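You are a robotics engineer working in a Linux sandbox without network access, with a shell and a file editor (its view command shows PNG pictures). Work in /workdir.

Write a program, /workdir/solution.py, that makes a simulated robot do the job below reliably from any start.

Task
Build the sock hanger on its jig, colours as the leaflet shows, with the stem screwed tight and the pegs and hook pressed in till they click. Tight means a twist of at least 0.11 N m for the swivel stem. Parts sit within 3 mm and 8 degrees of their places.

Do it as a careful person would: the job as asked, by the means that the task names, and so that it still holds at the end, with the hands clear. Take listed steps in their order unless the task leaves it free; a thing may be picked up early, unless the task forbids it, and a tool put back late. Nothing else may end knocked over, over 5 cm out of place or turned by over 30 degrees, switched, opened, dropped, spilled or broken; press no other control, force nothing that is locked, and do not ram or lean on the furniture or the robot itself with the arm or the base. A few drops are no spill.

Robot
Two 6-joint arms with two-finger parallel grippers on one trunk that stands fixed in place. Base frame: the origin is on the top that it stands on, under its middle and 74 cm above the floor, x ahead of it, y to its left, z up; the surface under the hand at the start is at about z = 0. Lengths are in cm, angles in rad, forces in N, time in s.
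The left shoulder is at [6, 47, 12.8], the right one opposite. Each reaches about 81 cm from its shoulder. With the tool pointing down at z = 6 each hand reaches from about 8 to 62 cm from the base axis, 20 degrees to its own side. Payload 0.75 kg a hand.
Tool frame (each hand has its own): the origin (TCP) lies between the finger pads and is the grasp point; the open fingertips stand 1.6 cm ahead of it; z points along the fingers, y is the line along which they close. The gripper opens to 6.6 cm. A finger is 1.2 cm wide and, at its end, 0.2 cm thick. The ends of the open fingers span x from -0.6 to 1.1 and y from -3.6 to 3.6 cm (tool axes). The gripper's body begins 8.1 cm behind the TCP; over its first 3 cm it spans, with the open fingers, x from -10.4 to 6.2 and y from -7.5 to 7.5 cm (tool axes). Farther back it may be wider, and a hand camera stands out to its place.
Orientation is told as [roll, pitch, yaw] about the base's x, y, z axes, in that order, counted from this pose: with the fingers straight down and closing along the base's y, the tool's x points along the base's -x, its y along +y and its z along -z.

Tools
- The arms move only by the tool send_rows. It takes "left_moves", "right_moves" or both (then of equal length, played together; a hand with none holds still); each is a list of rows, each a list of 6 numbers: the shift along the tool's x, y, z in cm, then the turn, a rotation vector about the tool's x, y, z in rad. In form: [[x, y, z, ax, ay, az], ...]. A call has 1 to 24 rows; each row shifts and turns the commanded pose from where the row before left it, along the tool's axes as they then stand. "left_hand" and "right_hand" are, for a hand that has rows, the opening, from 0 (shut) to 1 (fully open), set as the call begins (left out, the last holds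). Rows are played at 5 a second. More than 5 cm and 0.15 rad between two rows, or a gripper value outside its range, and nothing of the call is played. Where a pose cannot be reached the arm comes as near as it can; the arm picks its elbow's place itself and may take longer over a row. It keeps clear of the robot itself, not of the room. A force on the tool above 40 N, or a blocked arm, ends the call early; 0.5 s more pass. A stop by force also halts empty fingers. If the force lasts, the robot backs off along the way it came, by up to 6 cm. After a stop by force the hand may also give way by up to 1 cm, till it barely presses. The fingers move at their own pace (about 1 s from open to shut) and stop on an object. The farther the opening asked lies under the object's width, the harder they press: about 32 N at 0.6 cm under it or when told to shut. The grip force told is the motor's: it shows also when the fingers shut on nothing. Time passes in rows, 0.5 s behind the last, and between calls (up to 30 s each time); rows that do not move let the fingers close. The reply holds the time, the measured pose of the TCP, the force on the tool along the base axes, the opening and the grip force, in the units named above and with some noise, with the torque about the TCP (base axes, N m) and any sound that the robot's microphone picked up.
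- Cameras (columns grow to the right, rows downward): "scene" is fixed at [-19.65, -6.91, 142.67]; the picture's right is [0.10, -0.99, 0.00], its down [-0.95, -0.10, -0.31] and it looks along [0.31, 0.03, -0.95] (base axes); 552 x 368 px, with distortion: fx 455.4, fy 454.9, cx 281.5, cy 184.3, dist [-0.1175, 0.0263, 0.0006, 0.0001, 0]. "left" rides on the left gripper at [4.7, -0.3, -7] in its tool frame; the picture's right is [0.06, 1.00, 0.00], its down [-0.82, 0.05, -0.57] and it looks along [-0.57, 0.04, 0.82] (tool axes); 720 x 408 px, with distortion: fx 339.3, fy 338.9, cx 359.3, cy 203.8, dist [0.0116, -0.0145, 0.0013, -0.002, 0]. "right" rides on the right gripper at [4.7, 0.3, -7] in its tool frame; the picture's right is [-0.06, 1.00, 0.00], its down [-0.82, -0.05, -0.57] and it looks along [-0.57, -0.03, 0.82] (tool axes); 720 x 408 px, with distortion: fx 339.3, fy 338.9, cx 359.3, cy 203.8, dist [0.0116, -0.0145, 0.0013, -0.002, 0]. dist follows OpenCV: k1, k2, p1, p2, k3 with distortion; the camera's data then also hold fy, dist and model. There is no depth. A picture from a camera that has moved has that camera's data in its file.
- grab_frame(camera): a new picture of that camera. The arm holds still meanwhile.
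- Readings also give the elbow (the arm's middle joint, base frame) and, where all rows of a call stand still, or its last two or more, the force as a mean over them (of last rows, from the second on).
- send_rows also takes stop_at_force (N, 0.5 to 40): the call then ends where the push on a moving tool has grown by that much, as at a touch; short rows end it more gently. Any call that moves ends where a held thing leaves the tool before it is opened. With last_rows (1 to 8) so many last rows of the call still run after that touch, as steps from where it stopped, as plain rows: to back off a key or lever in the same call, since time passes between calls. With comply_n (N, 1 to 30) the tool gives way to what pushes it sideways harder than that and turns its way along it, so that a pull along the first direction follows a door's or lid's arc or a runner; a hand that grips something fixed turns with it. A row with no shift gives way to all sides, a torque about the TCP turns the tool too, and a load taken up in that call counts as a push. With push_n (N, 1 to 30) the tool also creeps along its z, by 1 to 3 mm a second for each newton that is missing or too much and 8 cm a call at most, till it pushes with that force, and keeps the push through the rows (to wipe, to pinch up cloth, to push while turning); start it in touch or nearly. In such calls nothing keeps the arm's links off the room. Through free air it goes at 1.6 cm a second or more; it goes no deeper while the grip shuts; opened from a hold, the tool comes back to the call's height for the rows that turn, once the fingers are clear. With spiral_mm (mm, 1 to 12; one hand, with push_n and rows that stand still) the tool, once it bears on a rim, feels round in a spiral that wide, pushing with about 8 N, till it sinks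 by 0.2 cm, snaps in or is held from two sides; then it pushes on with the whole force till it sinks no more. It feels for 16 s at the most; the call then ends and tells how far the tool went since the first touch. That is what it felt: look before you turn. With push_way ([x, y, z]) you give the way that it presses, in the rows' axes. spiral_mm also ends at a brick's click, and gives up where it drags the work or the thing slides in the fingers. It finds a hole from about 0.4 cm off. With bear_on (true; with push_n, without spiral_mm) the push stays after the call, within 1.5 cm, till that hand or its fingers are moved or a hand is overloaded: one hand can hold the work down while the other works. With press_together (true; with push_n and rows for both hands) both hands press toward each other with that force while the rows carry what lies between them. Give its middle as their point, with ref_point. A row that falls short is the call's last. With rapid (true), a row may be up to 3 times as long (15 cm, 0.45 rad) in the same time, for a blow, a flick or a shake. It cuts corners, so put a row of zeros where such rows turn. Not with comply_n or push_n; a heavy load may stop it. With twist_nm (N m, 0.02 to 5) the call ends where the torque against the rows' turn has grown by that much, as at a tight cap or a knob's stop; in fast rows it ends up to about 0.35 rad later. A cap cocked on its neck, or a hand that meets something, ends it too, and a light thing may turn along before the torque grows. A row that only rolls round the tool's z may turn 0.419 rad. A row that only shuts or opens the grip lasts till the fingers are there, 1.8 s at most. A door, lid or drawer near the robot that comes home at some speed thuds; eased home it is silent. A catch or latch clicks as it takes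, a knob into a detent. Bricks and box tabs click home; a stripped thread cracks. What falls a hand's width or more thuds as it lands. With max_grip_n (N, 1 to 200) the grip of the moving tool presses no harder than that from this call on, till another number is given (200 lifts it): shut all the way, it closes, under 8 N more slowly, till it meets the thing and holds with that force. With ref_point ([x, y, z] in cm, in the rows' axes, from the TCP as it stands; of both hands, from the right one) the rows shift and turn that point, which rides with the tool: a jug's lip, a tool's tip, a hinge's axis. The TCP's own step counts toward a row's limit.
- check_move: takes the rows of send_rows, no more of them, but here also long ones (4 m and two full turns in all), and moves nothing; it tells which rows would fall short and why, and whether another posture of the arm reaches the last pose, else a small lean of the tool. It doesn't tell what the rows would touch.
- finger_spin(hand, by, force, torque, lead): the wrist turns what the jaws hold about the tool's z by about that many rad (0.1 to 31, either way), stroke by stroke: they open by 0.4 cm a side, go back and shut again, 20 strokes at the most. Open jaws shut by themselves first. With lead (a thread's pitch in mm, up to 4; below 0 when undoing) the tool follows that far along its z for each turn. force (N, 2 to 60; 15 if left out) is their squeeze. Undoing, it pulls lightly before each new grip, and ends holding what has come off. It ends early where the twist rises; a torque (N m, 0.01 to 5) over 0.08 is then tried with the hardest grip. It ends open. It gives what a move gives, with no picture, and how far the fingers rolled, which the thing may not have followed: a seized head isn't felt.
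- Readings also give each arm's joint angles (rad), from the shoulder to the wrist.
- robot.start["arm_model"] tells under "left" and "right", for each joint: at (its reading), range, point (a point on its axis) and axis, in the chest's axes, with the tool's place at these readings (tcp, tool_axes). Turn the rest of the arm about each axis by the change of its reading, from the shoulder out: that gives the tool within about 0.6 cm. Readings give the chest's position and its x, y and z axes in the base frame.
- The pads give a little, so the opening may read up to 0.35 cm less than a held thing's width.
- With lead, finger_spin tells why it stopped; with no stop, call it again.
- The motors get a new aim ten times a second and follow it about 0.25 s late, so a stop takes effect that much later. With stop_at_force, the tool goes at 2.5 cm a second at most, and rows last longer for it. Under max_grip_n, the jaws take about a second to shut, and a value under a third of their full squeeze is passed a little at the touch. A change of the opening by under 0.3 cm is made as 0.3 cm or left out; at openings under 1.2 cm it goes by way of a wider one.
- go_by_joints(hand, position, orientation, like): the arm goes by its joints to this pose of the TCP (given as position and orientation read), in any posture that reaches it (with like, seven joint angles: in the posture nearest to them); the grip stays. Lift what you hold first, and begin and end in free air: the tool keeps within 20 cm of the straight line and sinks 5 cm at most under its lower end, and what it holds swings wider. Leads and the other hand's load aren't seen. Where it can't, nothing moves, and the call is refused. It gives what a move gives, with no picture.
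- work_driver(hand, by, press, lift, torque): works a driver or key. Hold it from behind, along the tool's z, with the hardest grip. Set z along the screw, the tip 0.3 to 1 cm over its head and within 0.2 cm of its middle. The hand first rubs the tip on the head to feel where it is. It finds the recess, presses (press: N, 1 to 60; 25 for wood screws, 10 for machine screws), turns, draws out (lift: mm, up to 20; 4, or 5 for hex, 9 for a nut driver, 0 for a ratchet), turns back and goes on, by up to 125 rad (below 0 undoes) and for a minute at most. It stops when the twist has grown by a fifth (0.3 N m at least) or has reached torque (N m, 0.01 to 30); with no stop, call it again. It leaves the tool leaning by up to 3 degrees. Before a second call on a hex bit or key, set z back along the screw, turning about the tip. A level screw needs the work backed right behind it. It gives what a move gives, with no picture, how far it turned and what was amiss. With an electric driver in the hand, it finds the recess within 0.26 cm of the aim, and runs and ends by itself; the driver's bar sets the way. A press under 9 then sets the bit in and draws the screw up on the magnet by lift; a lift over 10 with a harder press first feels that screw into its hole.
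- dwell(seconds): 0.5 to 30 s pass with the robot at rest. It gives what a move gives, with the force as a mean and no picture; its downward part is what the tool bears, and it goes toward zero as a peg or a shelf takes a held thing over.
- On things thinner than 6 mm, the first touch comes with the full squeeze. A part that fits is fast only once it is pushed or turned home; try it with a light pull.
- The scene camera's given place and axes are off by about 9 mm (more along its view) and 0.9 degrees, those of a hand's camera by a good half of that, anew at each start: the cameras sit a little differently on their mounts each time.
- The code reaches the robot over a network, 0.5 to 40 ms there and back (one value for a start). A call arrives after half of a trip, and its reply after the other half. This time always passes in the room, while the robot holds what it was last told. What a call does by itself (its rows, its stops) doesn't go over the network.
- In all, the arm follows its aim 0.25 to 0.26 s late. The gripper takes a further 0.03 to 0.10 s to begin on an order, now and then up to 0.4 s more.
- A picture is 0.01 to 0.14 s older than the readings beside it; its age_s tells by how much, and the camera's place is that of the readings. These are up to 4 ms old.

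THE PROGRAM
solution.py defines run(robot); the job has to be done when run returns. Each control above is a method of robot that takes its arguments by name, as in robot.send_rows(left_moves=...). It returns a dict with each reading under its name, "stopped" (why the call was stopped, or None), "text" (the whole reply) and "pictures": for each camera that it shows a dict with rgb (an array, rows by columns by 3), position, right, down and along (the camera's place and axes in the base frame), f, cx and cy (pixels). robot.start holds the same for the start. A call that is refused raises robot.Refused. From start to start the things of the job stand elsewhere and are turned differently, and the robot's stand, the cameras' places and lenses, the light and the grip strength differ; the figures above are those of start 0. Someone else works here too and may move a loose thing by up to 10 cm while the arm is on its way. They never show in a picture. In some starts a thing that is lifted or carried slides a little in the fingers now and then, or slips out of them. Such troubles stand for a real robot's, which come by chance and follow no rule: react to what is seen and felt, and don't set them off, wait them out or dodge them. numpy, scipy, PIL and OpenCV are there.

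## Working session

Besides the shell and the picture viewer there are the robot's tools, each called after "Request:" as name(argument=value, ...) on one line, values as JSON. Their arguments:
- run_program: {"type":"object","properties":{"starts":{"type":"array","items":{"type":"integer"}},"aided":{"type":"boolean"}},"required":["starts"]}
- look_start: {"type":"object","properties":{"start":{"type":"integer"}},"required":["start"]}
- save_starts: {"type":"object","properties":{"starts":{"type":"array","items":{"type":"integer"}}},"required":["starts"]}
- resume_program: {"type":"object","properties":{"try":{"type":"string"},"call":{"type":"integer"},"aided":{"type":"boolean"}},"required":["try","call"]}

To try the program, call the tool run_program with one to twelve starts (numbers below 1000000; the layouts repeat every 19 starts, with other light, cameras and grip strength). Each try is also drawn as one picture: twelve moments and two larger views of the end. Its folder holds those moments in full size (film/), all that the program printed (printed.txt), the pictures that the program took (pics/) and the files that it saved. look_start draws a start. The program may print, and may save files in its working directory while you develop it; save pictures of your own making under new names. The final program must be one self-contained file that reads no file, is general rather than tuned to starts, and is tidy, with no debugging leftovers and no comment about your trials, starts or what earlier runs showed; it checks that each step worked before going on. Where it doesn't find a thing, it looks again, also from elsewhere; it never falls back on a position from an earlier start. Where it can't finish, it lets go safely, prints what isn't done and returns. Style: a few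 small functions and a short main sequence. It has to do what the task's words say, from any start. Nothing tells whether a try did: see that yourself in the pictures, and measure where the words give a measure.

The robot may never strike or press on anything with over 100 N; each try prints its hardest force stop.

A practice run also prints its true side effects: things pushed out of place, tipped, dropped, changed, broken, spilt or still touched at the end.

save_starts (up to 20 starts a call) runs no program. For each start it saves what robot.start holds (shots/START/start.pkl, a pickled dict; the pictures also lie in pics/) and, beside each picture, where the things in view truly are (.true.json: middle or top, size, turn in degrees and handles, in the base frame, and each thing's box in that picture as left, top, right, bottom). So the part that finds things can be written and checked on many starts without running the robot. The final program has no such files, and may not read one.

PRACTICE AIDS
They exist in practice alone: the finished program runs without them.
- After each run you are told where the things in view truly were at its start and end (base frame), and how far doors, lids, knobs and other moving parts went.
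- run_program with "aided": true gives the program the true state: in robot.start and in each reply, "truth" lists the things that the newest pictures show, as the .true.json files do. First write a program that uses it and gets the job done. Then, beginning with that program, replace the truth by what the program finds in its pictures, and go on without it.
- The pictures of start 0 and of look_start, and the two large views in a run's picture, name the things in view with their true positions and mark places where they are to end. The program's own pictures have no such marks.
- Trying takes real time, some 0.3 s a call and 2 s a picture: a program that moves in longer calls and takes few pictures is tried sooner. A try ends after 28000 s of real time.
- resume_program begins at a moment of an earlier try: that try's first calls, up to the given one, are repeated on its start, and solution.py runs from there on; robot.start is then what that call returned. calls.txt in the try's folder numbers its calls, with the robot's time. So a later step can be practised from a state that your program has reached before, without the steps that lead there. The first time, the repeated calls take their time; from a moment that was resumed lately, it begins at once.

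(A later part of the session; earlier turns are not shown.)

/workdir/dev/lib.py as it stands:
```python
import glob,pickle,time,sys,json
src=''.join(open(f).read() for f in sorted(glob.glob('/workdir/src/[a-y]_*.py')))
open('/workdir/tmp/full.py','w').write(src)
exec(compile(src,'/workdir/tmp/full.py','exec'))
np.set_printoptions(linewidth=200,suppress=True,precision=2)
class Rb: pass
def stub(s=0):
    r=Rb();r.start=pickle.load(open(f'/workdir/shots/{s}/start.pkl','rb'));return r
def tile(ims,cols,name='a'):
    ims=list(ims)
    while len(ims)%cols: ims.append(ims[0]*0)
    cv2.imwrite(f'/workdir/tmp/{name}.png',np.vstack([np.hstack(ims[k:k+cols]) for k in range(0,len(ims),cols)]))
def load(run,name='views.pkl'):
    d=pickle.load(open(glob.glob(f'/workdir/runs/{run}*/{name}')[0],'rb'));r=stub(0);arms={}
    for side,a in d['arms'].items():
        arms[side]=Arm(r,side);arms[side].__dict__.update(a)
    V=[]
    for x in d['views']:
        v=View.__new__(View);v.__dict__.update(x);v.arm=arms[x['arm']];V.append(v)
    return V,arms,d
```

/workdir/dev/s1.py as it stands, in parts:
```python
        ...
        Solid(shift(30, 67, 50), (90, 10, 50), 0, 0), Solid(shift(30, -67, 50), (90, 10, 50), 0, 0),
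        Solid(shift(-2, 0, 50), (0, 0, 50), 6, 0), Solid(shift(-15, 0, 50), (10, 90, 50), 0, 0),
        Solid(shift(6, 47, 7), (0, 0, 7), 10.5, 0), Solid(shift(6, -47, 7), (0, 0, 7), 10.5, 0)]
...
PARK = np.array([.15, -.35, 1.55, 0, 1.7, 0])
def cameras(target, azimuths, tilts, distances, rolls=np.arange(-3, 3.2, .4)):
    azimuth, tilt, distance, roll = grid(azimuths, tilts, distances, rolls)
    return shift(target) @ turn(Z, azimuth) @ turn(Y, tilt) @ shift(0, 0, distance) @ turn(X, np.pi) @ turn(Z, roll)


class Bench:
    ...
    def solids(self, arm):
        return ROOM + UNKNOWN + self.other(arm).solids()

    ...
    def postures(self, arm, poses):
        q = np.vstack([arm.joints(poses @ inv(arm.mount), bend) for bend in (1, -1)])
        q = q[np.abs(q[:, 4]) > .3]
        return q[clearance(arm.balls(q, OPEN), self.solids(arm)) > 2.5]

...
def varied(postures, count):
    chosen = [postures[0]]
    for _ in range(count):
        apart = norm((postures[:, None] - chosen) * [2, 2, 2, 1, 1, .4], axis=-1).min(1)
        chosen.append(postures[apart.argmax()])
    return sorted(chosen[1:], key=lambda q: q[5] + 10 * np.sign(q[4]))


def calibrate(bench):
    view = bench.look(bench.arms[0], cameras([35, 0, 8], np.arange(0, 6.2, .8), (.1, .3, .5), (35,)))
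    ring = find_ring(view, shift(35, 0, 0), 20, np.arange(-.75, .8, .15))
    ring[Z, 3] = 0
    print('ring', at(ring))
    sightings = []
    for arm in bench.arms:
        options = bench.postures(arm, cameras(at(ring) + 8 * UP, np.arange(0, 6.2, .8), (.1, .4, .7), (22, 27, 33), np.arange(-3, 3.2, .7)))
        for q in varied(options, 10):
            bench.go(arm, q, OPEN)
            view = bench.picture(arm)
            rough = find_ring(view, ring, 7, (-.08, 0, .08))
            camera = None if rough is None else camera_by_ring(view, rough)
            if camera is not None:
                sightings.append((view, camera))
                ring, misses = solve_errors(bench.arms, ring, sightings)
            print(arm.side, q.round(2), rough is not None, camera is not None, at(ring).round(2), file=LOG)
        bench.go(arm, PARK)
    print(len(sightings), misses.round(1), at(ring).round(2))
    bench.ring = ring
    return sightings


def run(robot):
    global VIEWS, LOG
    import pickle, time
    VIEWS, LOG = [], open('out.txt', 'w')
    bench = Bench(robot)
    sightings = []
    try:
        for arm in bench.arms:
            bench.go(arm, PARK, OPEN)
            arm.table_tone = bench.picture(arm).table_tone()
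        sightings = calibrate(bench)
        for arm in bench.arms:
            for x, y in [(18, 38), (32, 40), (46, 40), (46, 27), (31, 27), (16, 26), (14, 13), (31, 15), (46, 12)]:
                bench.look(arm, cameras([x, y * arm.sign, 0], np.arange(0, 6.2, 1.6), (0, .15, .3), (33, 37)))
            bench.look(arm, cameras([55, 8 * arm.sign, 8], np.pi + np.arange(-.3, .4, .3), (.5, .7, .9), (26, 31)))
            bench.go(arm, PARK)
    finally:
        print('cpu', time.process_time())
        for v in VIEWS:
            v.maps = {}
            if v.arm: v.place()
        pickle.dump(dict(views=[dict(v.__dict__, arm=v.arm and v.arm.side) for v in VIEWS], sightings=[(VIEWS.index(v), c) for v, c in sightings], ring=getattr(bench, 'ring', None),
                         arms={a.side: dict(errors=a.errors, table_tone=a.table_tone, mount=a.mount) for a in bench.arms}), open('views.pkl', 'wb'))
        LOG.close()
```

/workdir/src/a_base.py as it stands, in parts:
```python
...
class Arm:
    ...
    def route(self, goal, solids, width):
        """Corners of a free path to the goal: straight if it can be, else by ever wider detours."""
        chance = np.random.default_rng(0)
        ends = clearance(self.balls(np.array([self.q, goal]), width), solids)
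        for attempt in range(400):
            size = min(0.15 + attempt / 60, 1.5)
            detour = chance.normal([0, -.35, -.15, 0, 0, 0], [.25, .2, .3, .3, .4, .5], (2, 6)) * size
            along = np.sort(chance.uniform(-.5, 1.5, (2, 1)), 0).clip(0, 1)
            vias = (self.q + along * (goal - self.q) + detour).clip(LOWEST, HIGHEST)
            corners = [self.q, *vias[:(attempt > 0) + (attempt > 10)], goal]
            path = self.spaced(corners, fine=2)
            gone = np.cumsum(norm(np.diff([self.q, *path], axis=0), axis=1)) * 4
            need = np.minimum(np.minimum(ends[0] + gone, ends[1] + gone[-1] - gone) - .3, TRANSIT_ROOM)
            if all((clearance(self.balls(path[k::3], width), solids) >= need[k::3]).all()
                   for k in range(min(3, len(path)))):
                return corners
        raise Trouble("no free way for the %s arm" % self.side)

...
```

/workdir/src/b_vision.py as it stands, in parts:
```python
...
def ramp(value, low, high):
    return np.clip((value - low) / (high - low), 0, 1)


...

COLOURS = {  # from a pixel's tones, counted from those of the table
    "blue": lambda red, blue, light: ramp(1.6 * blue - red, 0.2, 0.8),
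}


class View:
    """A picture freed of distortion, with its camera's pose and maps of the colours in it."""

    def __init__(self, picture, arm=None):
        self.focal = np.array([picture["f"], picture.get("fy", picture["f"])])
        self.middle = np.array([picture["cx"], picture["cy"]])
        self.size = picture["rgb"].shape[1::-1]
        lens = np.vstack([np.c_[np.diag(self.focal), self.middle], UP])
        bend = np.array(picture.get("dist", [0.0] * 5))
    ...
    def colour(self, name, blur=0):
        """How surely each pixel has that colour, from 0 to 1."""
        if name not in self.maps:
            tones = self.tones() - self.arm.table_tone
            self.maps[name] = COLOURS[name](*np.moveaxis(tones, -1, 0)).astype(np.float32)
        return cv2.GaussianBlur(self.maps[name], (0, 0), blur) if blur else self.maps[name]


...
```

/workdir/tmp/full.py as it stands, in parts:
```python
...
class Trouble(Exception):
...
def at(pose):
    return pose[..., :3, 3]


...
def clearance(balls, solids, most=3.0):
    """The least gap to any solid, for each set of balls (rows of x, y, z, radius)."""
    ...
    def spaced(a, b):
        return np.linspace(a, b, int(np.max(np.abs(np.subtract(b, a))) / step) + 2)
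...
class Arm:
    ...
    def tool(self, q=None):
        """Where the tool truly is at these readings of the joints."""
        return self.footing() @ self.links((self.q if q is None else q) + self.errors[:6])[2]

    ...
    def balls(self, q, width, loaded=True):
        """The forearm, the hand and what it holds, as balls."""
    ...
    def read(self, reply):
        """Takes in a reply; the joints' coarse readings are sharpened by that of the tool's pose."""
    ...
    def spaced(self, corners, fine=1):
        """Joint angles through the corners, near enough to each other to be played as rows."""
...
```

View /workdir/tmp/a.png

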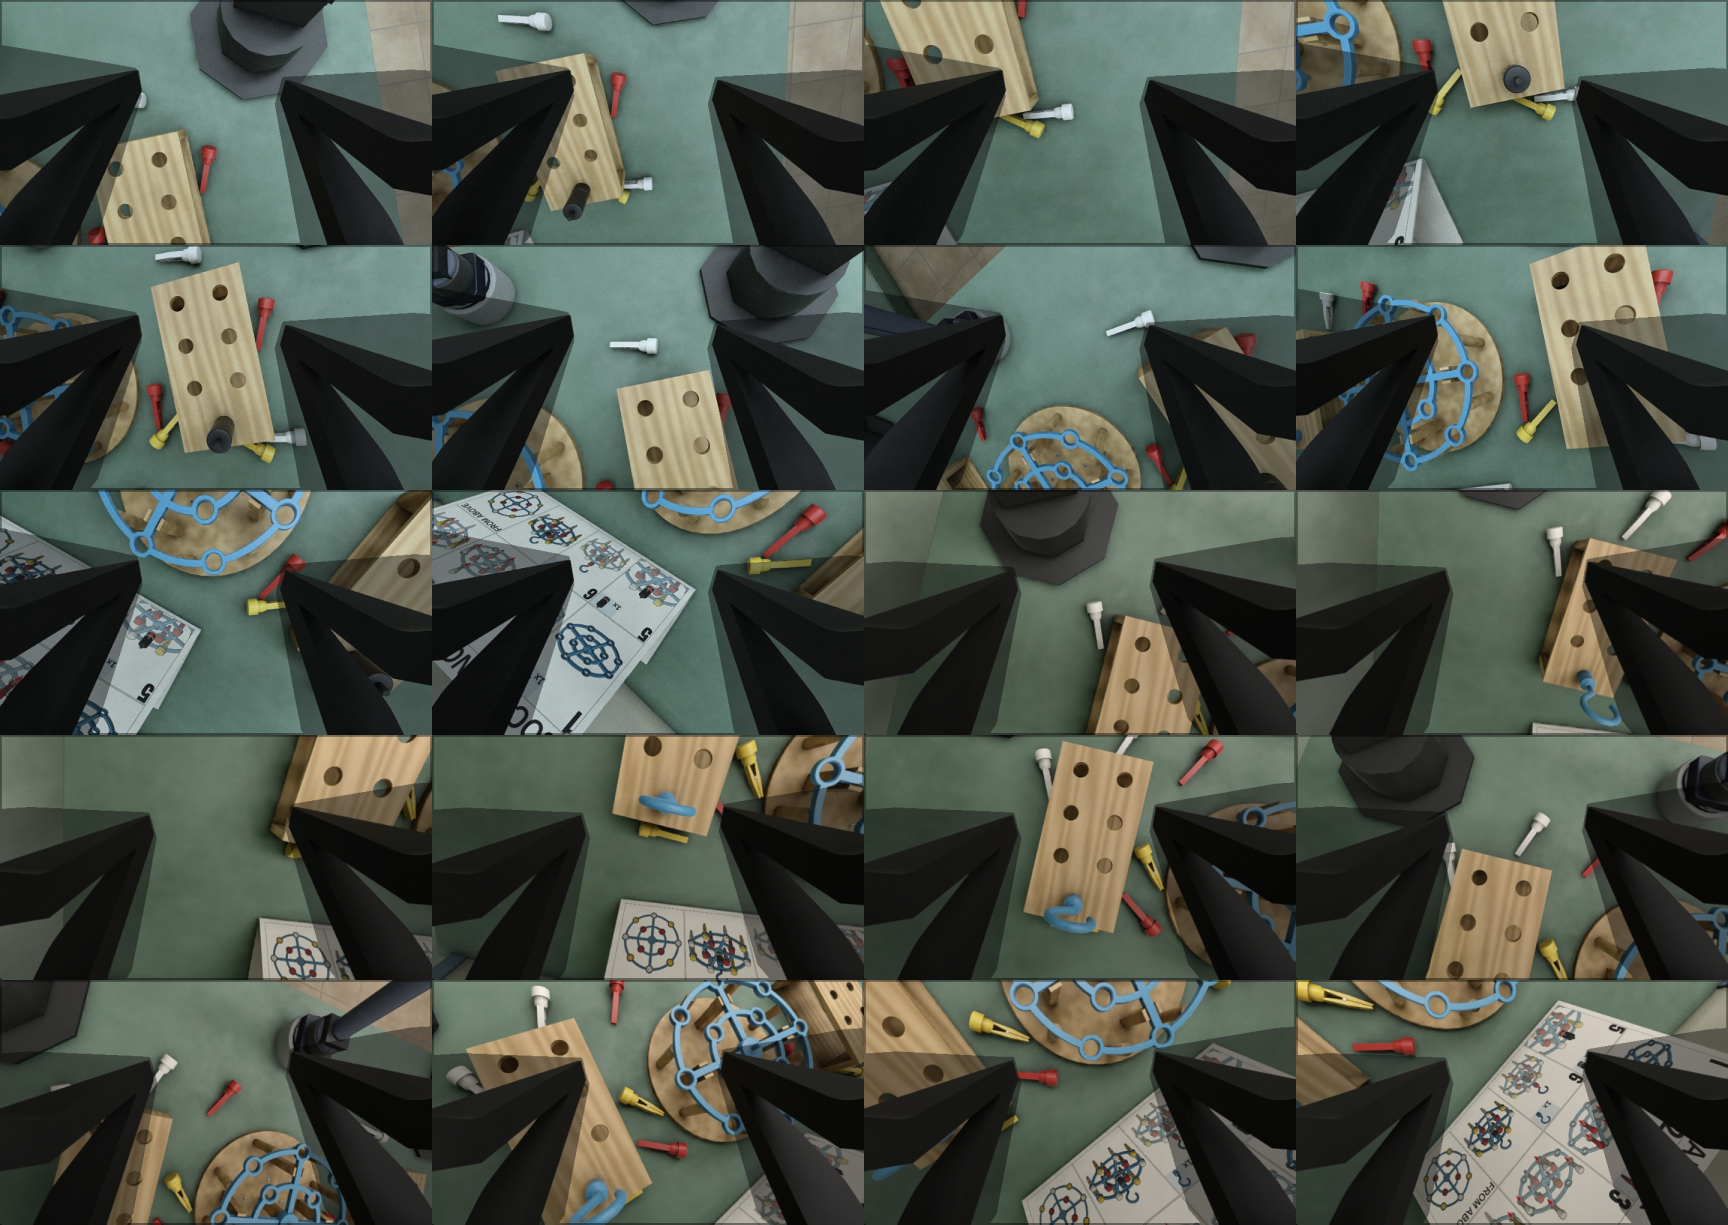

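```bash
cd /workdir; cat > dev/t_a.py <<'E'
exec(open('dev/lib.py').read());exec(open('dev/s1.py').read())
V,arms,d=load('021_start11')
b=Bench(stub(11));a=b.arms[0];b.arms[1].q=PARK
o=b.postures(a, cameras([36,4,8], np.arange(0, 6.2, .8), (.1, .4, .7), (22, 27, 33), np.arange(-3, 3.2, .7)))
g=varied(o,10);print(np.array(g))
a.errors=arms['left'].errors;a.q=V[-1].q;print(a.errors,a.q)
for q in (a.q,g[8]):
    print([round(float(clearance(a.balls(q,6.6),[s])),1) for s in b.solids(a)])
for q in a.spaced([a.q,g[8]])[::3]: print(q,at(a.tool(q)),[round(float(clearance(a.balls(q,6.6),[s])),1) for s in b.solids(a)])
E
python dev/t_a.py
```

```text
[[ 0.99  0.42  0.93 -2.88 -1.69 -1.79]
 [ 0.45 -0.35  2.23 -1.75 -0.64 -1.2 ]
 [ 1.24  0.5   0.67  2.83 -1.53 -0.2 ]
 [ 1.05  0.11  1.64  2.82 -0.73  0.44]
 [ 1.55 -0.27  2.16  1.83 -1.15  2.19]
 [ 1.05  0.07  1.52 -0.28  0.89 -2.76]
 [ 1.37  0.63  0.55 -0.75  1.67 -2.66]
 [ 1.55 -0.27  2.16 -1.31  1.15 -0.95]
 [ 0.45 -0.35  2.23  1.39  0.64  1.94]
 [ 1.36 -0.03  1.6  -0.29  0.99  2.33]]
[-0.   -0.    0.01 -0.03  0.02 -0.02 -0.   -0.    0.1  -0.   -0.    0.    0.   -0.08 -0.15  0.01  0.    0.  ] [ 1.54 -0.27  2.16 -1.32  1.15 -0.94]
[3.0, 3.0, 3.0, 3.0, 3.0, 3.0, 3.0, 3.0, 2.8, 3.0, 3.0, 3.0, 3.0, 3.0, 3.0, 3.0]
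[3.0, 3.0, 3.0, 3.0, 3.0, 2.9, 3.0, 3.0, 2.6, 3.0, 3.0, 3.0, 3.0, 3.0, 3.0, 3.0]
[ 1.52 -0.27  2.16 -1.27  1.14 -0.88] [25.19 15.79 26.42] [3.0, 3.0, 3.0, 3.0, 3.0, 3.0, 3.0, 3.0, 2.5, 3.0, 3.0, 3.0, 3.0, 3.0, 3.0, 3.0]
[ 1.46 -0.27  2.17 -1.11  1.11 -0.71] [25.9  17.45 23.71] [3.0, 3.0, 3.0, 3.0, 3.0, 3.0, 3.0, 3.0, 2.4, 3.0, 3.0, 3.0, 3.0, 3.0, 3.0, 3.0]
[ 1.39 -0.28  2.17 -0.94  1.08 -0.54] [26.08 18.91 21.28] [3.0, 3.0, 3.0, 3.0, 3.0, 3.0, 3.0, 3.0, 0.8, 3.0, 3.0, 3.0, 3.0, 3.0, 3.0, 3.0]
[ 1.32 -0.28  2.18 -0.78  1.05 -0.36] [25.85 20.07 19.17] [3.0, 3.0, 3.0, 3.0, 3.0, 3.0, 3.0, 3.0, -1.4, 3.0, 3.0, 3.0, 3.0, 3.0, 3.0, 3.0]
[ 1.26 -0.29  2.18 -0.62  1.02 -0.19] [25.34 20.87 17.45] [3.0, 3.0, 3.0, 3.0, 3.0, 3.0, 3.0, 3.0, -3.0, 3.0, 3.0, 3.0, 3.0, 3.0, 3.0, 3.0]
[ 1.19 -0.29  2.19 -0.46  0.99 -0.02] [24.67 21.3  16.15] [3.0, 3.0, 3.0, 3.0, 3.0, 3.0, 3.0, 3.0, -4.0, 3.0, 3.0, 3.0, 3.0, 3.0, 3.0, 3.0]
[ 1.13 -0.3   2.19 -0.29  0.96  0.16] [23.99 21.35 15.28] [3.0, 3.0, 3.0, 3.0, 3.0, 3.0, 3.0, 3.0, -4.4, 3.0, 3.0, 3.0, 3.0, 3.0, 3.0, 3.0]
[ 1.06 -0.3   2.19 -0.13  0.93  0.33] [23.44 21.06 14.85] [3.0, 3.0, 3.0, 3.0, 3.0, 3.0, 3.0, 3.0, -4.2, 3.0, 3.0, 3.0, 3.0, 3.0, 3.0, 3.0]
[ 1.   -0.31  2.2   0.03  0.89  0.5 ] [23.12 20.5  14.86] [3.0, 3.0, 3.0, 3.0, 3.0, 3.0, 3.0, 3.0, -4.5, 3.0, 3.0, 3.0, 3.0, 3.0, 3.0, 3.0]
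[ 0.93 -0.31  2.2   0.2   0.86  0.67] [23.13 19.78 15.29] [3.0, 3.0, 3.0, 3.0, 3.0, 3.0, 3.0, 3.0, -4.6, 3.0, 3.0, 3.0, 3.0, 3.0, 3.0, 3.0]
[ 0.86 -0.32  2.21  0.36  0.83  0.85] [23.54 18.98 16.1 ] [3.0, 3.0, 3.0, 3.0, 3.0, 3.0, 3.0, 3.0, -4.0, 3.0, 3.0, 3.0, 3.0, 3.0, 3.0, 3.0]
[ 0.8  -0.32  2.21  0.52  0.8   1.02] [24.38 18.25 17.24] [3.0, 3.0, 3.0, 3.0, 3.0, 3.0, 3.0, 3.0, -3.1, 3.0, 3.0, 3.0, 3.0, 3.0, 3.0, 3.0]
[ 0.73 -0.33  2.22  0.68  0.77  1.19] [25.67 17.69 18.66] [3.0, 3.0, 3.0, 3.0, 3.0, 3.0, 3.0, 3.0, -1.6, 3.0, 3.0, 3.0, 3.0, 3.0, 3.0, 3.0]
[ 0.67 -0.33  2.22  0.85  0.74  1.36] [27.37 17.42 20.29] [3.0, 3.0, 3.0, 3.0, 3.0, 3.0, 3.0, 3.0, 0.5, 3.0, 3.0, 3.0, 3.0, 3.0, 3.0, 3.0]
[ 0.6  -0.34  2.22  1.01  0.71  1.54] [29.42 17.55 22.08] [3.0, 3.0, 3.0, 3.0, 3.0, 3.0, 3.0, 3.0, 1.6, 3.0, 3.0, 3.0, 3.0, 3.0, 3.0, 3.0]
[ 0.53 -0.34  2.23  1.17  0.68  1.71] [31.76 18.15 23.95] [3.0, 3.0, 3.0, 3.0, 3.0, 3.0, 3.0, 3.0, 2.4, 3.0, 3.0, 3.0, 3.0, 3.0, 3.0, 3.0]
[ 0.47 -0.35  2.23  1.33  0.65  1.88] [34.27 19.29 25.83] [3.0, 3.0, 3.0, 3.0, 3.0, 3.0, 3.0, 3.0, 2.4, 3.0, 3.0, 3.0, 3.0, 3.0, 3.0, 3.0]
```

```bash
cd /workdir; sed -i 's/, Solid(shift(-15, 0, 50), (10, 90, 50), 0, 0),/,/' dev/s1.py; sed -i 's/chance.normal(\[0, -.35, -.15, 0, 0, 0\], \[.25, .2, .3, .3, .4, .5\]/chance.normal([0, -.18, -.3, 0, 0, 0], [.25, .2, .25, .3, .4, .5]/' src/a_base.py
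python - <<'E'
s=open('/workdir/dev/s1.py').read()
s=s.replace("    print('ring', at(ring))\n","").replace("print(len(sightings), misses.round(1), at(ring).round(2))","print(len(sightings), misses.max().round(1), at(ring).round(2))").replace("        print('cpu', time.process_time())\n","")
open('/workdir/dev/s1.py','w').write(s)
E
cat src/a_base.py src/b_vision.py dev/s1.py > solution.py
```

```text
(no output)
```

Request:
run_program(starts=[1,2,3,4,5,6,7,8,9,10,11])

```text
start 1: the program ran to its end; ended at 207 s after 104 calls; force stops 0; side effects: none; picture: runs/022_start1/film.png
truly, at the start (base frame, cm): hanging peg middle [21.8, 14.0, 0.8], turned 9.0 degrees; hanging peg middle [18.0, -16.3, 0.8], turned 125.0 degrees; hanging peg middle [36.4, 9.8, 0.8], turned -23.0 degrees; hanging peg middle [35.0, -22.4, 0.8], turned 165.0 degrees; hanging peg middle [30.4, -43.0, 0.8], turned -173.0 degrees; hanging peg middle [11.6, 20.9, 0.8], turned 83.0 degrees; hanging peg middle [44.0, -24.0, 0.8], turned -170.0 degrees; hanging peg middle [17.0, 27.6, 1.0], turned -128.0 degrees; hanging peg middle [52.6, 11.0, 0.8], turned -89.0 degrees; hanging peg middle [19.4, -31.1, 0.8], turned 17.0 degrees; hanging peg middle [38.6, -45.3, 0.8], turned -68.0 degrees; swivel stem middle [32.2, 21.6, 10.5], turned -86.0 degrees; swivel hook middle [42.9, -34.4, 12.1], turned -83.0 degrees; hanger ring middle [36.0, -5.0, 8.9], turned -90.0 degrees; peg stand middle [24.0, 21.0, 4.3], turned -86.0 degrees; peg stand middle [34.7, -35.3, 4.3], turned -83.0 degrees
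truly, at the end (base frame, cm): hanging peg middle [21.8, 14.0, 0.8], turned 9.0 degrees; hanging peg middle [18.0, -16.3, 0.8], turned 125.0 degrees; hanging peg middle [36.4, 9.8, 0.8], turned -23.0 degrees; hanging peg middle [35.0, -22.4, 0.8], turned 165.0 degrees; hanging peg middle [30.4, -43.0, 0.8], turned -173.0 degrees; hanging peg middle [11.6, 20.9, 0.8], turned 83.0 degrees; hanging peg middle [44.0, -24.0, 0.8], turned -170.0 degrees; hanging peg middle [17.0, 27.6, 1.0], turned -128.0 degrees; hanging peg middle [52.6, 11.0, 0.8], turned -89.0 degrees; hanging peg middle [19.4, -31.1, 0.8], turned 17.0 degrees; hanging peg middle [38.6, -45.3, 0.8], turned -68.0 degrees; swivel stem middle [32.2, 21.6, 10.5], turned -86.0 degrees; swivel hook middle [42.9, -34.4, 12.1], turned -83.0 degrees; peg stand middle [34.7, -35.3, 4.3], turned -83.0 degrees; peg stand middle [24.0, 21.0, 4.3], turned -86.0 degrees
20 4.9 [36.2  -4.52  0.  ]

start 2: the program ran to its end; ended at 232 s after 108 calls; force stops 0; side effects: none; picture: runs/022_start2/film.png
truly, at the start (base frame, cm): hanging peg middle [19.1, 30.2, 0.8], turned -51.0 degrees; hanging peg middle [50.0, -12.6, 0.8], turned 113.0 degrees; hanging peg middle [39.7, 21.1, 0.8], turned -151.0 degrees; hanging peg middle [51.0, -2.9, 0.8], turned -136.0 degrees; hanging peg middle [17.8, -5.3, 0.8], turned 95.0 degrees; hanging peg middle [37.9, 43.5, 0.8], turned 118.0 degrees; hanging peg middle [20.3, -25.2, 0.8], turned 96.0 degrees; hanging peg middle [21.4, 43.5, 0.8], turned 102.0 degrees; hanging peg middle [18.2, 36.6, 0.8], turned -56.0 degrees; hanging peg middle [31.8, -13.4, 1.0], turned -56.0 degrees; hanging peg middle [50.8, 36.4, 0.8], turned -143.0 degrees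; hanging peg middle [40.5, -12.0, 0.9], turned -39.0 degrees; swivel hook middle [42.8, -22.0, 12.1], turned -90.0 degrees; hanger ring middle [36.0, 5.0, 8.9], turned -90.0 degrees; peg stand middle [34.5, -22.0, 4.3], turned -90.0 degrees; peg stand middle [34.5, 32.0, 4.3], turned -90.0 degrees
truly, at the end (base frame, cm): hanging peg middle [19.1, 30.2, 0.8], turned -51.0 degrees; hanging peg middle [50.0, -12.6, 0.8], turned 113.0 degrees; hanging peg middle [39.7, 21.1, 0.8], turned -151.0 degrees; hanging peg middle [51.0, -2.9, 0.8], turned -136.0 degrees; hanging peg middle [17.8, -5.3, 0.8], turned 95.0 degrees; hanging peg middle [37.9, 43.5, 0.8], turned 118.0 degrees; hanging peg middle [20.3, -25.2, 0.8], turned 96.0 degrees; hanging peg middle [21.4, 43.5, 0.8], turned 102.0 degrees; hanging peg middle [18.2, 36.6, 0.8], turned -56.0 degrees; hanging peg middle [31.8, -13.4, 1.0], turned -56.0 degrees; hanging peg middle [50.8, 36.4, 0.8], turned -143.0 degrees; hanging peg middle [40.5, -12.0, 0.9], turned -39.0 degrees; swivel stem middle [42.8, 32.0, 10.5], turned -90.0 degrees; swivel hook middle [42.8, -22.0, 12.1], turned -90.0 degrees; peg stand middle [34.5, 32.0, 4.3], turned -90.0 degrees; peg stand middle [34.5, -22.0, 4.3], turned -90.0 degrees
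20 5.7 [36.57  4.79  0.  ]

start 3: the program ran to its end; ended at 236 s after 112 calls; force stops 0; side effects: none; picture: runs/022_start3/film.png
truly, at the start (base frame, cm): hanging peg middle [34.2, 23.8, 0.8], turned -178.0 degrees; hanging peg middle [18.0, -10.4, 0.9], turned -58.0 degrees; hanging peg middle [19.8, 34.8, 0.8], turned 80.0 degrees; hanging peg middle [27.6, -39.0, 0.8], turned -10.0 degrees; hanging peg middle [37.6, -37.2, 0.8], turned -148.0 degrees; hanging peg middle [48.4, 32.2, 0.8], turned 79.0 degrees; hanging peg middle [23.3, -10.0, 0.9], turned 93.0 degrees; hanging peg middle [25.4, 40.9, 0.8], turned -46.0 degrees; hanging peg middle [23.6, 22.5, 0.9], turned -85.0 degrees; hanging peg middle [31.7, -35.2, 0.9], turned -150.0 degrees; hanging peg middle [18.8, 24.9, 0.8], turned 48.0 degrees; hanging peg middle [21.0, -24.0, 0.8], turned -97.0 degrees; swivel stem middle [42.8, 32.0, 10.5], turned -90.0 degrees; swivel hook middle [45.3, -26.3, 12.1], turned -90.0 degrees; hanger ring middle [36.0, 5.0, 8.9], turned -90.0 degrees; peg stand middle [37.0, -26.3, 4.3], turned -90.0 degrees
truly, at the end (base frame, cm): hanging peg middle [34.2, 23.8, 0.8], turned -178.0 degrees; hanging peg middle [18.0, -10.4, 0.9], turned -58.0 degrees; hanging peg middle [19.8, 34.8, 0.8], turned 80.0 degrees; hanging peg middle [27.6, -39.0, 0.8], turned -10.0 degrees; hanging peg middle [37.6, -37.2, 0.8], turned -148.0 degrees; hanging peg middle [48.4, 32.2, 0.8], turned 79.0 degrees; hanging peg middle [23.3, -10.0, 0.9], turned 93.0 degrees; hanging peg middle [25.4, 40.9, 0.8], turned -46.0 degrees; hanging peg middle [23.6, 22.5, 0.9], turned -85.0 degrees; hanging peg middle [31.7, -35.2, 0.9], turned -150.0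 degrees; hanging peg middle [18.8, 24.9, 0.8], turned 48.0 degrees; hanging peg middle [21.0, -24.0, 0.8], turned -97.0 degrees; swivel stem middle [42.8, 32.0, 10.5], turned -90.0 degrees; swivel hook middle [45.3, -26.3, 12.1], turned -90.0 degrees; peg stand middle [34.5, 32.0, 4.3], turned -90.0 degrees; peg stand middle [37.0, -26.3, 4.3], turned -90.0 degrees
20 2.5 [36.44  4.7   0.  ]

start 4: the program ran to its end; ended at 217 s after 108 calls; force stops 0; side effects: none; picture: runs/022_start4/film.png
truly, at the start (base frame, cm): hanging peg middle [37.9, 43.4, 0.8], turned 147.0 degrees; hanging peg middle [42.4, -33.9, 0.8], turned 4.0 degrees; hanging peg middle [34.5, 22.7, 0.8], turned -177.0 degrees; hanging peg middle [21.2, -31.6, 0.8], turned 136.0 degrees; hanging peg middle [34.8, -33.8, 0.8], turned -131.0 degrees; hanging peg middle [29.4, 27.7, 0.9], turned -21.0 degrees; hanging peg middle [34.1, -11.7, 0.8], turned -23.0 degrees; hanging peg middle [43.3, 24.0, 0.8], turned -119.0 degrees; hanging peg middle [56.5, 32.4, 0.8], turned 64.0 degrees; hanging peg middle [47.9, -10.8, 0.8], turned 180.0 degrees; hanging peg middle [55.4, 38.1, 0.8], turned 18.0 degrees; hanging peg middle [39.9, -13.7, 0.8], turned -165.0 degrees; swivel stem middle [48.7, 35.5, 10.5], turned -72.0 degrees; swivel hook middle [42.8, -22.0, 12.1], turned -90.0 degrees; hanger ring middle [36.0, 5.0, 8.9], turned -90.0 degrees; peg stand middle [34.5, -22.0, 4.3], turned -90.0 degrees
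truly, at the end (base frame, cm): hanging peg middle [37.9, 43.4, 0.8], turned 147.0 degrees; hanging peg middle [42.4, -33.9, 0.8], turned 4.0 degrees; hanging peg middle [34.5, 22.7, 0.8], turned -177.0 degrees; hanging peg middle [21.2, -31.6, 0.8], turned 136.0 degrees; hanging peg middle [34.8, -33.8, 0.8], turned -131.0 degrees; hanging peg middle [29.4, 27.7, 0.9], turned -21.0 degrees; hanging peg middle [34.1, -11.7, 0.8], turned -23.0 degrees; hanging peg middle [43.3, 24.0, 0.8], turned -119.0 degrees; hanging peg middle [56.5, 32.4, 0.8], turned 64.0 degrees; hanging peg middle [47.9, -10.8, 0.8], turned 180.0 degrees; hanging peg middle [55.4, 38.1, 0.8], turned 18.0 degrees; hanging peg middle [39.9, -13.7, 0.8], turned -165.0 degrees; swivel stem middle [48.7, 35.5, 10.5], turned -72.0 degrees; swivel hook middle [42.8, -22.0, 12.1], turned -90.0 degrees; peg stand middle [40.8, 32.9, 4.3], turned -72.0 degrees; peg stand middle [34.5, -22.0, 4.3], turned -90.0 degrees
20 9.5 [36.13  4.99  0.  ]

start 5: the program ran to its end; ended at 206 s after 104 calls; force stops 0; side effects: none; picture: runs/022_start5/film.png
truly, at the start (base frame, cm): hanging peg middle [27.1, 33.8, 0.9], turned -122.0 degrees; hanging peg middle [28.1, -40.9, 0.9], turned -28.0 degrees; hanging peg middle [22.1, 13.0, 0.8], turned 90.0 degrees; hanging peg middle [21.7, -41.3, 0.8], turned 70.0 degrees; hanging peg middle [44.2, -21.9, 0.8], turned -164.0 degrees; hanging peg middle [20.5, 30.8, 0.8], turned 47.0 degrees; hanging peg middle [15.3, -30.8, 0.8], turned 129.0 degrees; hanging peg middle [19.8, 35.9, 0.8], turned 29.0 degrees; hanging peg middle [16.9, 14.2, 0.8], turned 89.0 degrees; hanging peg middle [17.6, -22.8, 0.8], turned 138.0 degrees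; hanging peg middle [51.1, 24.8, 0.8], turned 172.0 degrees; hanging peg middle [48.5, -36.0, 0.8], turned 70.0 degrees; swivel stem middle [41.4, 23.2, 10.5], turned -102.0 degrees; swivel hook middle [42.8, -32.0, 12.1], turned -90.0 degrees; hanger ring middle [36.0, -5.0, 8.9], turned -90.0 degrees; peg stand middle [34.5, -32.0, 4.3], turned -90.0 degrees
truly, at the end (base frame, cm): hanging peg middle [27.1, 33.8, 0.9], turned -122.0 degrees; hanging peg middle [28.1, -40.9, 0.9], turned -28.0 degrees; hanging peg middle [22.1, 13.0, 0.8], turned 90.0 degrees; hanging peg middle [21.7, -41.3, 0.8], turned 70.0 degrees; hanging peg middle [44.2, -21.9, 0.8], turned -164.0 degrees; hanging peg middle [20.5, 30.8, 0.8], turned 47.0 degrees; hanging peg middle [15.3, -30.8, 0.8], turned 129.0 degrees; hanging peg middle [19.8, 35.9, 0.8], turned 29.0 degrees; hanging peg middle [16.9, 14.2, 0.8], turned 89.0 degrees; hanging peg middle [17.6, -22.8, 0.8], turned 138.0 degrees; hanging peg middle [51.1, 24.8, 0.8], turned 172.0 degrees; hanging peg middle [48.5, -36.0, 0.8], turned 70.0 degrees; swivel stem middle [41.4, 23.2, 10.5], turned -102.0 degrees; swivel hook middle [42.8, -32.0, 12.1], turned -90.0 degrees; peg stand middle [34.5, -32.0, 4.3], turned -90.0 degrees; peg stand middle [33.3, 24.9, 4.3], turned -102.0 degrees
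20 2.9 [35.92 -4.85  0.  ]

start 6: the program ran to its end; ended at 234 s after 111 calls; force stops 0; side effects: none; picture: runs/022_start6/film.png
truly, at the start (base frame, cm): hanging peg middle [31.4, 31.9, 1.0], turned -11.0 degrees; hanging peg middle [39.7, -17.2, 0.9], turned 138.0 degrees; hanging peg middle [21.7, 40.5, 0.8], turned 151.0 degrees; hanging peg middle [14.8, -32.9, 0.8], turned -45.0 degrees; hanging peg middle [34.9, -16.1, 0.8], turned -137.0 degrees; hanging peg middle [18.6, 14.3, 0.8], turned -126.0 degrees; hanging peg middle [13.3, -19.8, 0.8], turned 49.0 degrees; hanging peg middle [20.7, 12.9, 0.8], turned 57.0 degrees; hanging peg middle [15.9, 30.3, 0.8], turned -106.0 degrees; hanging peg middle [21.2, -18.5, 1.0], turned -80.0 degrees; hanging peg middle [39.3, 35.3, 0.8], turned 3.0 degrees; hanging peg middle [47.2, -20.9, 0.8], turned 76.0 degrees; swivel stem middle [41.1, 25.3, 10.5], turned -81.0 degrees; swivel hook middle [39.3, -23.9, 12.1], turned -79.0 degrees; hanger ring middle [31.0, 0.0, 8.9], turned -90.0 degrees; peg stand middle [31.1, -25.5, 4.3], turned -79.0 degrees
truly, at the end (base frame, cm): hanging peg middle [31.4, 31.9, 1.0], turned -11.0 degrees; hanging peg middle [39.7, -17.2, 0.9], turned 138.0 degrees; hanging peg middle [21.7, 40.5, 0.8], turned 151.0 degrees; hanging peg middle [14.8, -32.9, 0.8], turned -45.0 degrees; hanging peg middle [34.9, -16.1, 0.8], turned -137.0 degrees; hanging peg middle [18.6, 14.3, 0.8], turned -126.0 degrees; hanging peg middle [13.3, -19.8, 0.8], turned 49.0 degrees; hanging peg middle [20.7, 12.9, 0.8], turned 57.0 degrees; hanging peg middle [15.9, 30.3, 0.8], turned -106.0 degrees; hanging peg middle [21.2, -18.5, 1.0], turned -80.0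 degrees; hanging peg middle [39.3, 35.3, 0.8], turned 3.0 degrees; hanging peg middle [47.2, -20.9, 0.8], turned 76.0 degrees; swivel stem middle [41.1, 25.3, 10.5], turned -81.0 degrees; swivel hook middle [39.3, -23.9, 12.1], turned -79.0 degrees; peg stand middle [31.1, -25.5, 4.3], turned -79.0 degrees; peg stand middle [33.0, 24.0, 4.3], turned -81.0 degrees
20 3.1 [3.121e+01 1.000e-02 0.000e+00]

start 7: the program ran to its end; ended at 239 s after 112 calls; force stops 0; side effects: none; picture: runs/022_start7/film.png
truly, at the start (base frame, cm): hanging peg middle [24.8, 35.8, 0.8], turned -138.0 degrees; hanging peg middle [39.8, -37.0, 0.8], turned -168.0 degrees; hanging peg middle [47.4, 4.0, 0.8], turned 78.0 degrees; hanging peg middle [29.9, -34.5, 0.9], turned 114.0 degrees; hanging peg middle [19.9, -40.9, 0.8], turned -86.0 degrees; hanging peg middle [13.0, -30.5, 0.8], turned -145.0 degrees; hanging peg middle [22.5, 17.7, 0.8], turned 162.0 degrees; hanging peg middle [32.2, 40.1, 0.8], turned 111.0 degrees; hanging peg middle [12.7, -15.3, 0.8], turned -1.0 degrees; hanging peg middle [42.1, 18.8, 0.8], turned 49.0 degrees; hanging peg middle [32.0, -16.6, 1.4], turned 71.0 degrees; swivel stem middle [37.8, 27.0, 10.5], turned -90.0 degrees; swivel hook middle [42.2, -25.8, 12.1], turned -93.0 degrees; hanger ring middle [31.0, 0.0, 8.9], turned -90.0 degrees; peg stand middle [33.9, -25.3, 4.3], turned -93.0 degrees; peg stand middle [29.5, 27.0, 4.3], turned -90.0 degrees
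truly, at the end (base frame, cm): hanging peg middle [24.8, 35.8, 0.8], turned -138.0 degrees; hanging peg middle [39.8, -37.0, 0.8], turned -168.0 degrees; hanging peg middle [47.4, 4.0, 0.8], turned 78.0 degrees; hanging peg middle [29.9, -34.5, 0.9], turned 114.0 degrees; hanging peg middle [19.9, -40.9, 0.8], turned -86.0 degrees; hanging peg middle [16.0, 26.5, 0.8], turned 104.0 degrees; hanging peg middle [13.0, -30.5, 0.8], turned -145.0 degrees; hanging peg middle [22.5, 17.7, 0.8], turned 162.0 degrees; hanging peg middle [32.2, 40.1, 0.8], turned 111.0 degrees; hanging peg middle [12.7, -15.3, 0.8], turned -1.0 degrees; hanging peg middle [42.1, 18.8, 0.8], turned 49.0 degrees; hanging peg middle [32.0, -16.6, 1.4], turned 71.0 degrees; swivel stem middle [37.8, 27.0, 10.5], turned -90.0 degrees; swivel hook middle [42.2, -25.8, 12.1], turned -93.0 degrees; peg stand middle [29.5, 27.0, 4.3], turned -90.0 degrees; peg stand middle [33.9, -25.3, 4.3], turned -93.0 degrees
20 8.1 [3.122e+01 1.000e-02 0.000e+00]

start 8: the program ran to its end; ended at 234 s after 111 calls; force stops 0; side effects: none; picture: runs/022_start8/film.png
truly, at the start (base frame, cm): hanging peg middle [26.9, 24.2, 1.0], turned 64.0 degrees; hanging peg middle [24.0, -14.6, 0.8], turned 0.0 degrees; hanging peg middle [49.6, 32.3, 0.8], turned 150.0 degrees; hanging peg middle [17.0, -15.7, 0.8], turned -112.0 degrees; hanging peg middle [54.1, -7.4, 1.0], turned 46.0 degrees; hanging peg middle [18.5, 38.4, 0.8], turned -109.0 degrees; hanging peg middle [50.7, -4.5, 0.9], turned -159.0 degrees; hanging peg middle [26.5, 39.4, 0.8], turned 0.0 degrees; hanging peg middle [19.1, 20.7, 0.8], turned -97.0 degrees; hanging peg middle [38.8, -34.5, 0.8], turned -125.0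 degrees; hanging peg middle [21.2, 30.9, 0.8], turned 90.0 degrees; hanging peg middle [29.8, -11.7, 0.8], turned 5.0 degrees; swivel stem middle [42.8, 32.0, 10.5], turned -90.0 degrees; swivel hook middle [53.9, -16.5, 12.1], turned -85.0 degrees; hanger ring middle [36.0, 5.0, 8.9], turned -90.0 degrees; peg stand middle [45.6, -17.2, 4.3], turned -85.0 degrees
truly, at the end (base frame, cm): hanging peg middle [26.9, 24.2, 1.0], turned 64.0 degrees; hanging peg middle [24.0, -14.6, 0.8], turned 0.0 degrees; hanging peg middle [49.6, 32.3, 0.8], turned 150.0 degrees; hanging peg middle [17.0, -15.7, 0.8], turned -112.0 degrees; hanging peg middle [54.1, -7.4, 1.0], turned 46.0 degrees; hanging peg middle [18.5, 38.4, 0.8], turned -109.0 degrees; hanging peg middle [50.7, -4.5, 0.9], turned -159.0 degrees; hanging peg middle [26.5, 39.4, 0.8], turned 0.0 degrees; hanging peg middle [19.1, 20.7, 0.8], turned -97.0 degrees; hanging peg middle [38.8, -34.5, 0.8], turned -125.0 degrees; hanging peg middle [21.2, 30.9, 0.8], turned 90.0 degrees; hanging peg middle [29.8, -11.7, 0.8], turned 5.0 degrees; swivel stem middle [42.8, 32.0, 10.5], turned -90.0 degrees; swivel hook middle [53.9, -16.5, 12.1], turned -85.0 degrees; peg stand middle [34.5, 32.0, 4.3], turned -90.0 degrees; peg stand middle [45.6, -17.2, 4.3], turned -85.0 degrees
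20 4.3 [36.24  4.06  0.  ]

start 9: the program ran to its end; ended at 203 s after 103 calls; force stops 0; side effects: none; picture: runs/022_start9/film.png
truly, at the start (base frame, cm): hanging peg middle [35.9, 33.3, 0.9], turned 34.0 degrees; hanging peg middle [24.9, -44.9, 0.8], turned -49.0 degrees; hanging peg middle [38.0, 16.6, 1.0], turned 69.0 degrees; hanging peg middle [44.1, -46.2, 0.8], turned 41.0 degrees; hanging peg middle [39.6, -44.3, 0.8], turned -23.0 degrees; hanging peg middle [49.5, 22.6, 0.8], turned -71.0 degrees; hanging peg middle [50.8, -30.5, 0.8], turned 125.0 degrees; hanging peg middle [23.3, 13.2, 0.8], turned 123.0 degrees; hanging peg middle [20.7, 32.5, 0.8], turned 2.0 degrees; hanging peg middle [29.9, -46.6, 0.8], turned -34.0 degrees; hanging peg middle [42.0, 12.3, 0.8], turned -160.0 degrees; hanging peg middle [18.9, -34.1, 0.8], turned -36.0 degrees; swivel stem middle [41.3, 23.4, 10.5], turned -89.0 degrees; swivel hook middle [43.7, -36.4, 12.1], turned -95.0 degrees; hanger ring middle [36.0, -5.0, 8.9], turned -90.0 degrees; peg stand middle [35.4, -35.7, 4.3], turned -95.0 degrees
truly, at the end (base frame, cm): hanging peg middle [35.9, 33.3, 0.9], turned 34.0 degrees; hanging peg middle [24.9, -44.9, 0.8], turned -49.0 degrees; hanging peg middle [38.0, 16.6, 1.0], turned 69.0 degrees; hanging peg middle [44.1, -46.2, 0.8], turned 41.0 degrees; hanging peg middle [39.6, -44.3, 0.8], turned -23.0 degrees; hanging peg middle [49.5, 22.6, 0.8], turned -71.0 degrees; hanging peg middle [50.8, -30.5, 0.8], turned 125.0 degrees; hanging peg middle [23.3, 13.2, 0.8], turned 123.0 degrees; hanging peg middle [20.7, 32.5, 0.8], turned 2.0 degrees; hanging peg middle [29.9, -46.6, 0.8], turned -34.0 degrees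; hanging peg middle [42.0, 12.3, 0.8], turned -160.0 degrees; hanging peg middle [18.9, -34.1, 0.8], turned -36.0 degrees; swivel stem middle [41.3, 23.4, 10.5], turned -89.0 degrees; swivel hook middle [43.7, -36.4, 12.1], turned -95.0 degrees; peg stand middle [35.4, -35.7, 4.3], turned -95.0 degrees; peg stand middle [33.0, 23.4, 4.3], turned -89.0 degrees
20 10.1 [36.51 -5.12  0.  ]

start 10: the program ran to its end; ended at 223 s after 107 calls; force stops 0; side effects: none; picture: runs/022_start10/film.png
truly, at the start (base frame, cm): hanging peg middle [17.6, 36.4, 0.8], turned -159.0 degrees; hanging peg middle [10.6, -32.5, 0.8], turned 169.0 degrees; hanging peg middle [50.7, 18.2, 0.8], turned -34.0 degrees; hanging peg middle [48.8, -26.8, 0.8], turned 56.0 degrees; hanging peg middle [43.5, -31.8, 0.9], turned 24.0 degrees; hanging peg middle [49.5, 15.5, 0.8], turned 126.0 degrees; hanging peg middle [12.5, -22.8, 0.8], turned -166.0 degrees; hanging peg middle [10.5, 27.5, 0.8], turned 151.0 degrees; hanging peg middle [26.3, 18.1, 1.0], turned 132.0 degrees; hanging peg middle [11.8, -27.9, 0.8], turned -105.0 degrees; hanging peg middle [32.5, 39.0, 0.8], turned -164.0 degrees; hanging peg middle [38.0, -38.0, 0.9], turned -72.0 degrees; swivel stem middle [42.9, 23.4, 10.5], turned -95.0 degrees; swivel hook middle [37.8, -27.0, 12.1], turned -90.0 degrees; hanger ring middle [31.0, 0.0, 8.9], turned -90.0 degrees; peg stand middle [29.5, -27.0, 4.3], turned -90.0 degrees
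truly, at the end (base frame, cm): hanging peg middle [17.6, 36.4, 0.8], turned -159.0 degrees; hanging peg middle [10.6, -32.5, 0.8], turned 169.0 degrees; hanging peg middle [50.7, 18.2, 0.8], turned -34.0 degrees; hanging peg middle [48.8, -26.8, 0.8], turned 56.0 degrees; hanging peg middle [43.5, -31.8, 0.9], turned 24.0 degrees; hanging peg middle [49.5, 15.5, 0.8], turned 126.0 degrees; hanging peg middle [12.5, -22.8, 0.8], turned -166.0 degrees; hanging peg middle [10.5, 27.5, 0.8], turned 151.0 degrees; hanging peg middle [26.3, 18.1, 1.0], turned 132.0 degrees; hanging peg middle [11.8, -27.9, 0.8], turned -105.0 degrees; hanging peg middle [32.5, 39.0, 0.8], turned -164.0 degrees; hanging peg middle [38.0, -38.0, 0.9], turned -72.0 degrees; swivel stem middle [42.9, 23.4, 10.5], turned -95.0 degrees; swivel hook middle [37.8, -27.0, 12.1], turned -90.0 degrees; peg stand middle [29.5, -27.0, 4.3], turned -90.0 degrees; peg stand middle [34.7, 24.1, 4.3], turned -95.0 degrees
20 5.9 [31.51 -0.11  0.  ]

start 11: the program ran to its end; ended at 211 s after 105 calls; force stops 0; side effects: none; picture: runs/022_start11/film.png
truly, at the start (base frame, cm): hanging peg middle [16.3, 17.1, 0.8], turned -93.0 degrees; hanging peg middle [35.4, -12.4, 0.9], turned 97.0 degrees; hanging peg middle [29.0, 41.5, 0.8], turned -179.0 degrees; hanging peg middle [47.4, -29.1, 0.9], turned 120.0 degrees; hanging peg middle [45.0, -13.0, 0.8], turned -40.0 degrees; hanging peg middle [39.2, 20.6, 0.8], turned -45.0 degrees; hanging peg middle [39.8, -34.0, 0.8], turned -90.0 degrees; hanging peg middle [51.3, 33.3, 0.8], turned 132.0 degrees; hanging peg middle [20.3, 40.8, 0.8], turned 56.0 degrees; hanging peg middle [49.2, -24.3, 0.9], turned 124.0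 degrees; swivel stem middle [39.5, 32.2, 10.5], turned -94.0 degrees; swivel hook middle [42.8, -22.0, 12.1], turned -90.0 degrees; hanger ring middle [36.0, 5.0, 8.9], turned -90.0 degrees; peg stand middle [34.5, -22.0, 4.3], turned -90.0 degrees; peg stand middle [31.2, 32.8, 4.3], turned -94.0 degrees; leaflet middle [60.6, 4.0, 13.3], turned -90.0 degrees
truly, at the end (base frame, cm): hanging peg middle [35.4, -12.4, 0.9], turned 97.0 degrees; hanging peg middle [29.0, 41.5, 0.8], turned -179.0 degrees; hanging peg middle [47.4, -29.1, 0.9], turned 120.0 degrees; hanging peg middle [45.0, -13.0, 0.8], turned -40.0 degrees; hanging peg middle [39.2, 20.6, 0.8], turned -45.0 degrees; hanging peg middle [39.8, -34.0, 0.8], turned -90.0 degrees; hanging peg middle [51.3, 33.3, 0.8], turned 132.0 degrees; hanging peg middle [20.3, 40.8, 0.8], turned 56.0 degrees; hanging peg middle [49.2, -24.3, 0.9], turned 124.0 degrees; swivel stem middle [39.5, 32.2, 10.5], turned -94.0 degrees; swivel hook middle [42.8, -22.0, 12.1], turned -90.0 degrees; peg stand middle [31.2, 32.8, 4.3], turned -94.0 degrees; peg stand middle [34.5, -22.0, 4.3], turned -90.0 degrees
20 3.4 [35.83  5.22  0.  ]
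```

```bash
cd /workdir; python - <<'E'
s=open('src/b_vision.py').read()
a=s.index('COLOURS = {');b=s.index('class View')
s=s[:a]+'''COLOURS = {  # from a pixel's tones, counted from those of the table
    "blue": lambda r, b, light: ramp(1.6 * b - r, .2, .8),
    "red": lambda r, b, light: ramp(r + .8 * b, .4, .8) * ramp(light, -2.6, -2.2),
    "yellow": lambda r, b, light: np.minimum(ramp(-b, .15, .5), ramp(-b - r, -.1, .15)),
    "white": lambda r, b, light: np.min([ramp(r + b + .15 * light, .14, .34), ramp(r + b, .1, .2), ramp(b - .5 * r, -.15, -.05),
                                         ramp(r - .5 * b, -.15, -.03), ramp(light, -.8, -.4)], 0),
    "wood": lambda r, b, light: np.min([ramp(r - b, .15, .45), ramp(r + b, -.35, -.15), ramp(r + b, .75, .55)], 0),
    "black": lambda r, b, light: np.minimum(ramp(light, .1, -.7), ramp(np.hypot(r - .18, b - .13), .3, .18)),
}


'''+s[b:]
open('src/b_vision.py','w').write(s)
E
cat > dev/t_col.py <<'E'
exec(open('dev/lib.py').read())
P=dict(blue=(255,120,0),red=(0,0,255),yellow=(0,255,255),white=(255,255,255),wood=(30,90,130),black=(160,0,160))
ims=[]
for s in sys.argv[2:]:
    V,arms,d=load(f'02[12]_start{s}/');print(s,[a.table_tone for a in arms.values()])
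    for k in eval(sys.argv[1]):
        v=V[k];f=sum(v.colour(n)[...,None]*c for n,c in P.items()).clip(0,255).astype(np.uint8)
        ims+=[cv2.resize(i,None,fx=.6,fy=.6,interpolation=cv2.INTER_AREA) for i in (v.rgb[...,::-1],f)]
tile(ims,4)
E
sed -i "s#glob.glob(f'/workdir/runs/{run}\*/{name}')\[0\]#sorted(glob.glob(f'/workdir/runs/{run}/{name}'))[-1]#" dev/lib.py; python dev/t_col.py 27,37 1 2 3 4 5 6
```

```text
1 [array([-0.22, -0.09,  4.71], dtype=float32), array([-0.2 , -0.16,  4.65], dtype=float32)]
2 [array([-0.17, -0.13,  5.01], dtype=float32), array([-0.17, -0.18,  4.72], dtype=float32)]
3 [array([-0.18, -0.13,  4.7 ], dtype=float32), array([-0.2 , -0.16,  4.65], dtype=float32)]
4 [array([-0.19, -0.14,  5.24], dtype=float32), array([-0.22, -0.16,  4.68], dtype=float32)]
5 [array([-0.17, -0.09,  4.98], dtype=float32), array([-0.21, -0.12,  4.74], dtype=float32)]
6 [array([-0.14, -0.16,  4.8 ], dtype=float32), array([-0.22, -0.18,  4.64], dtype=float32)]
```

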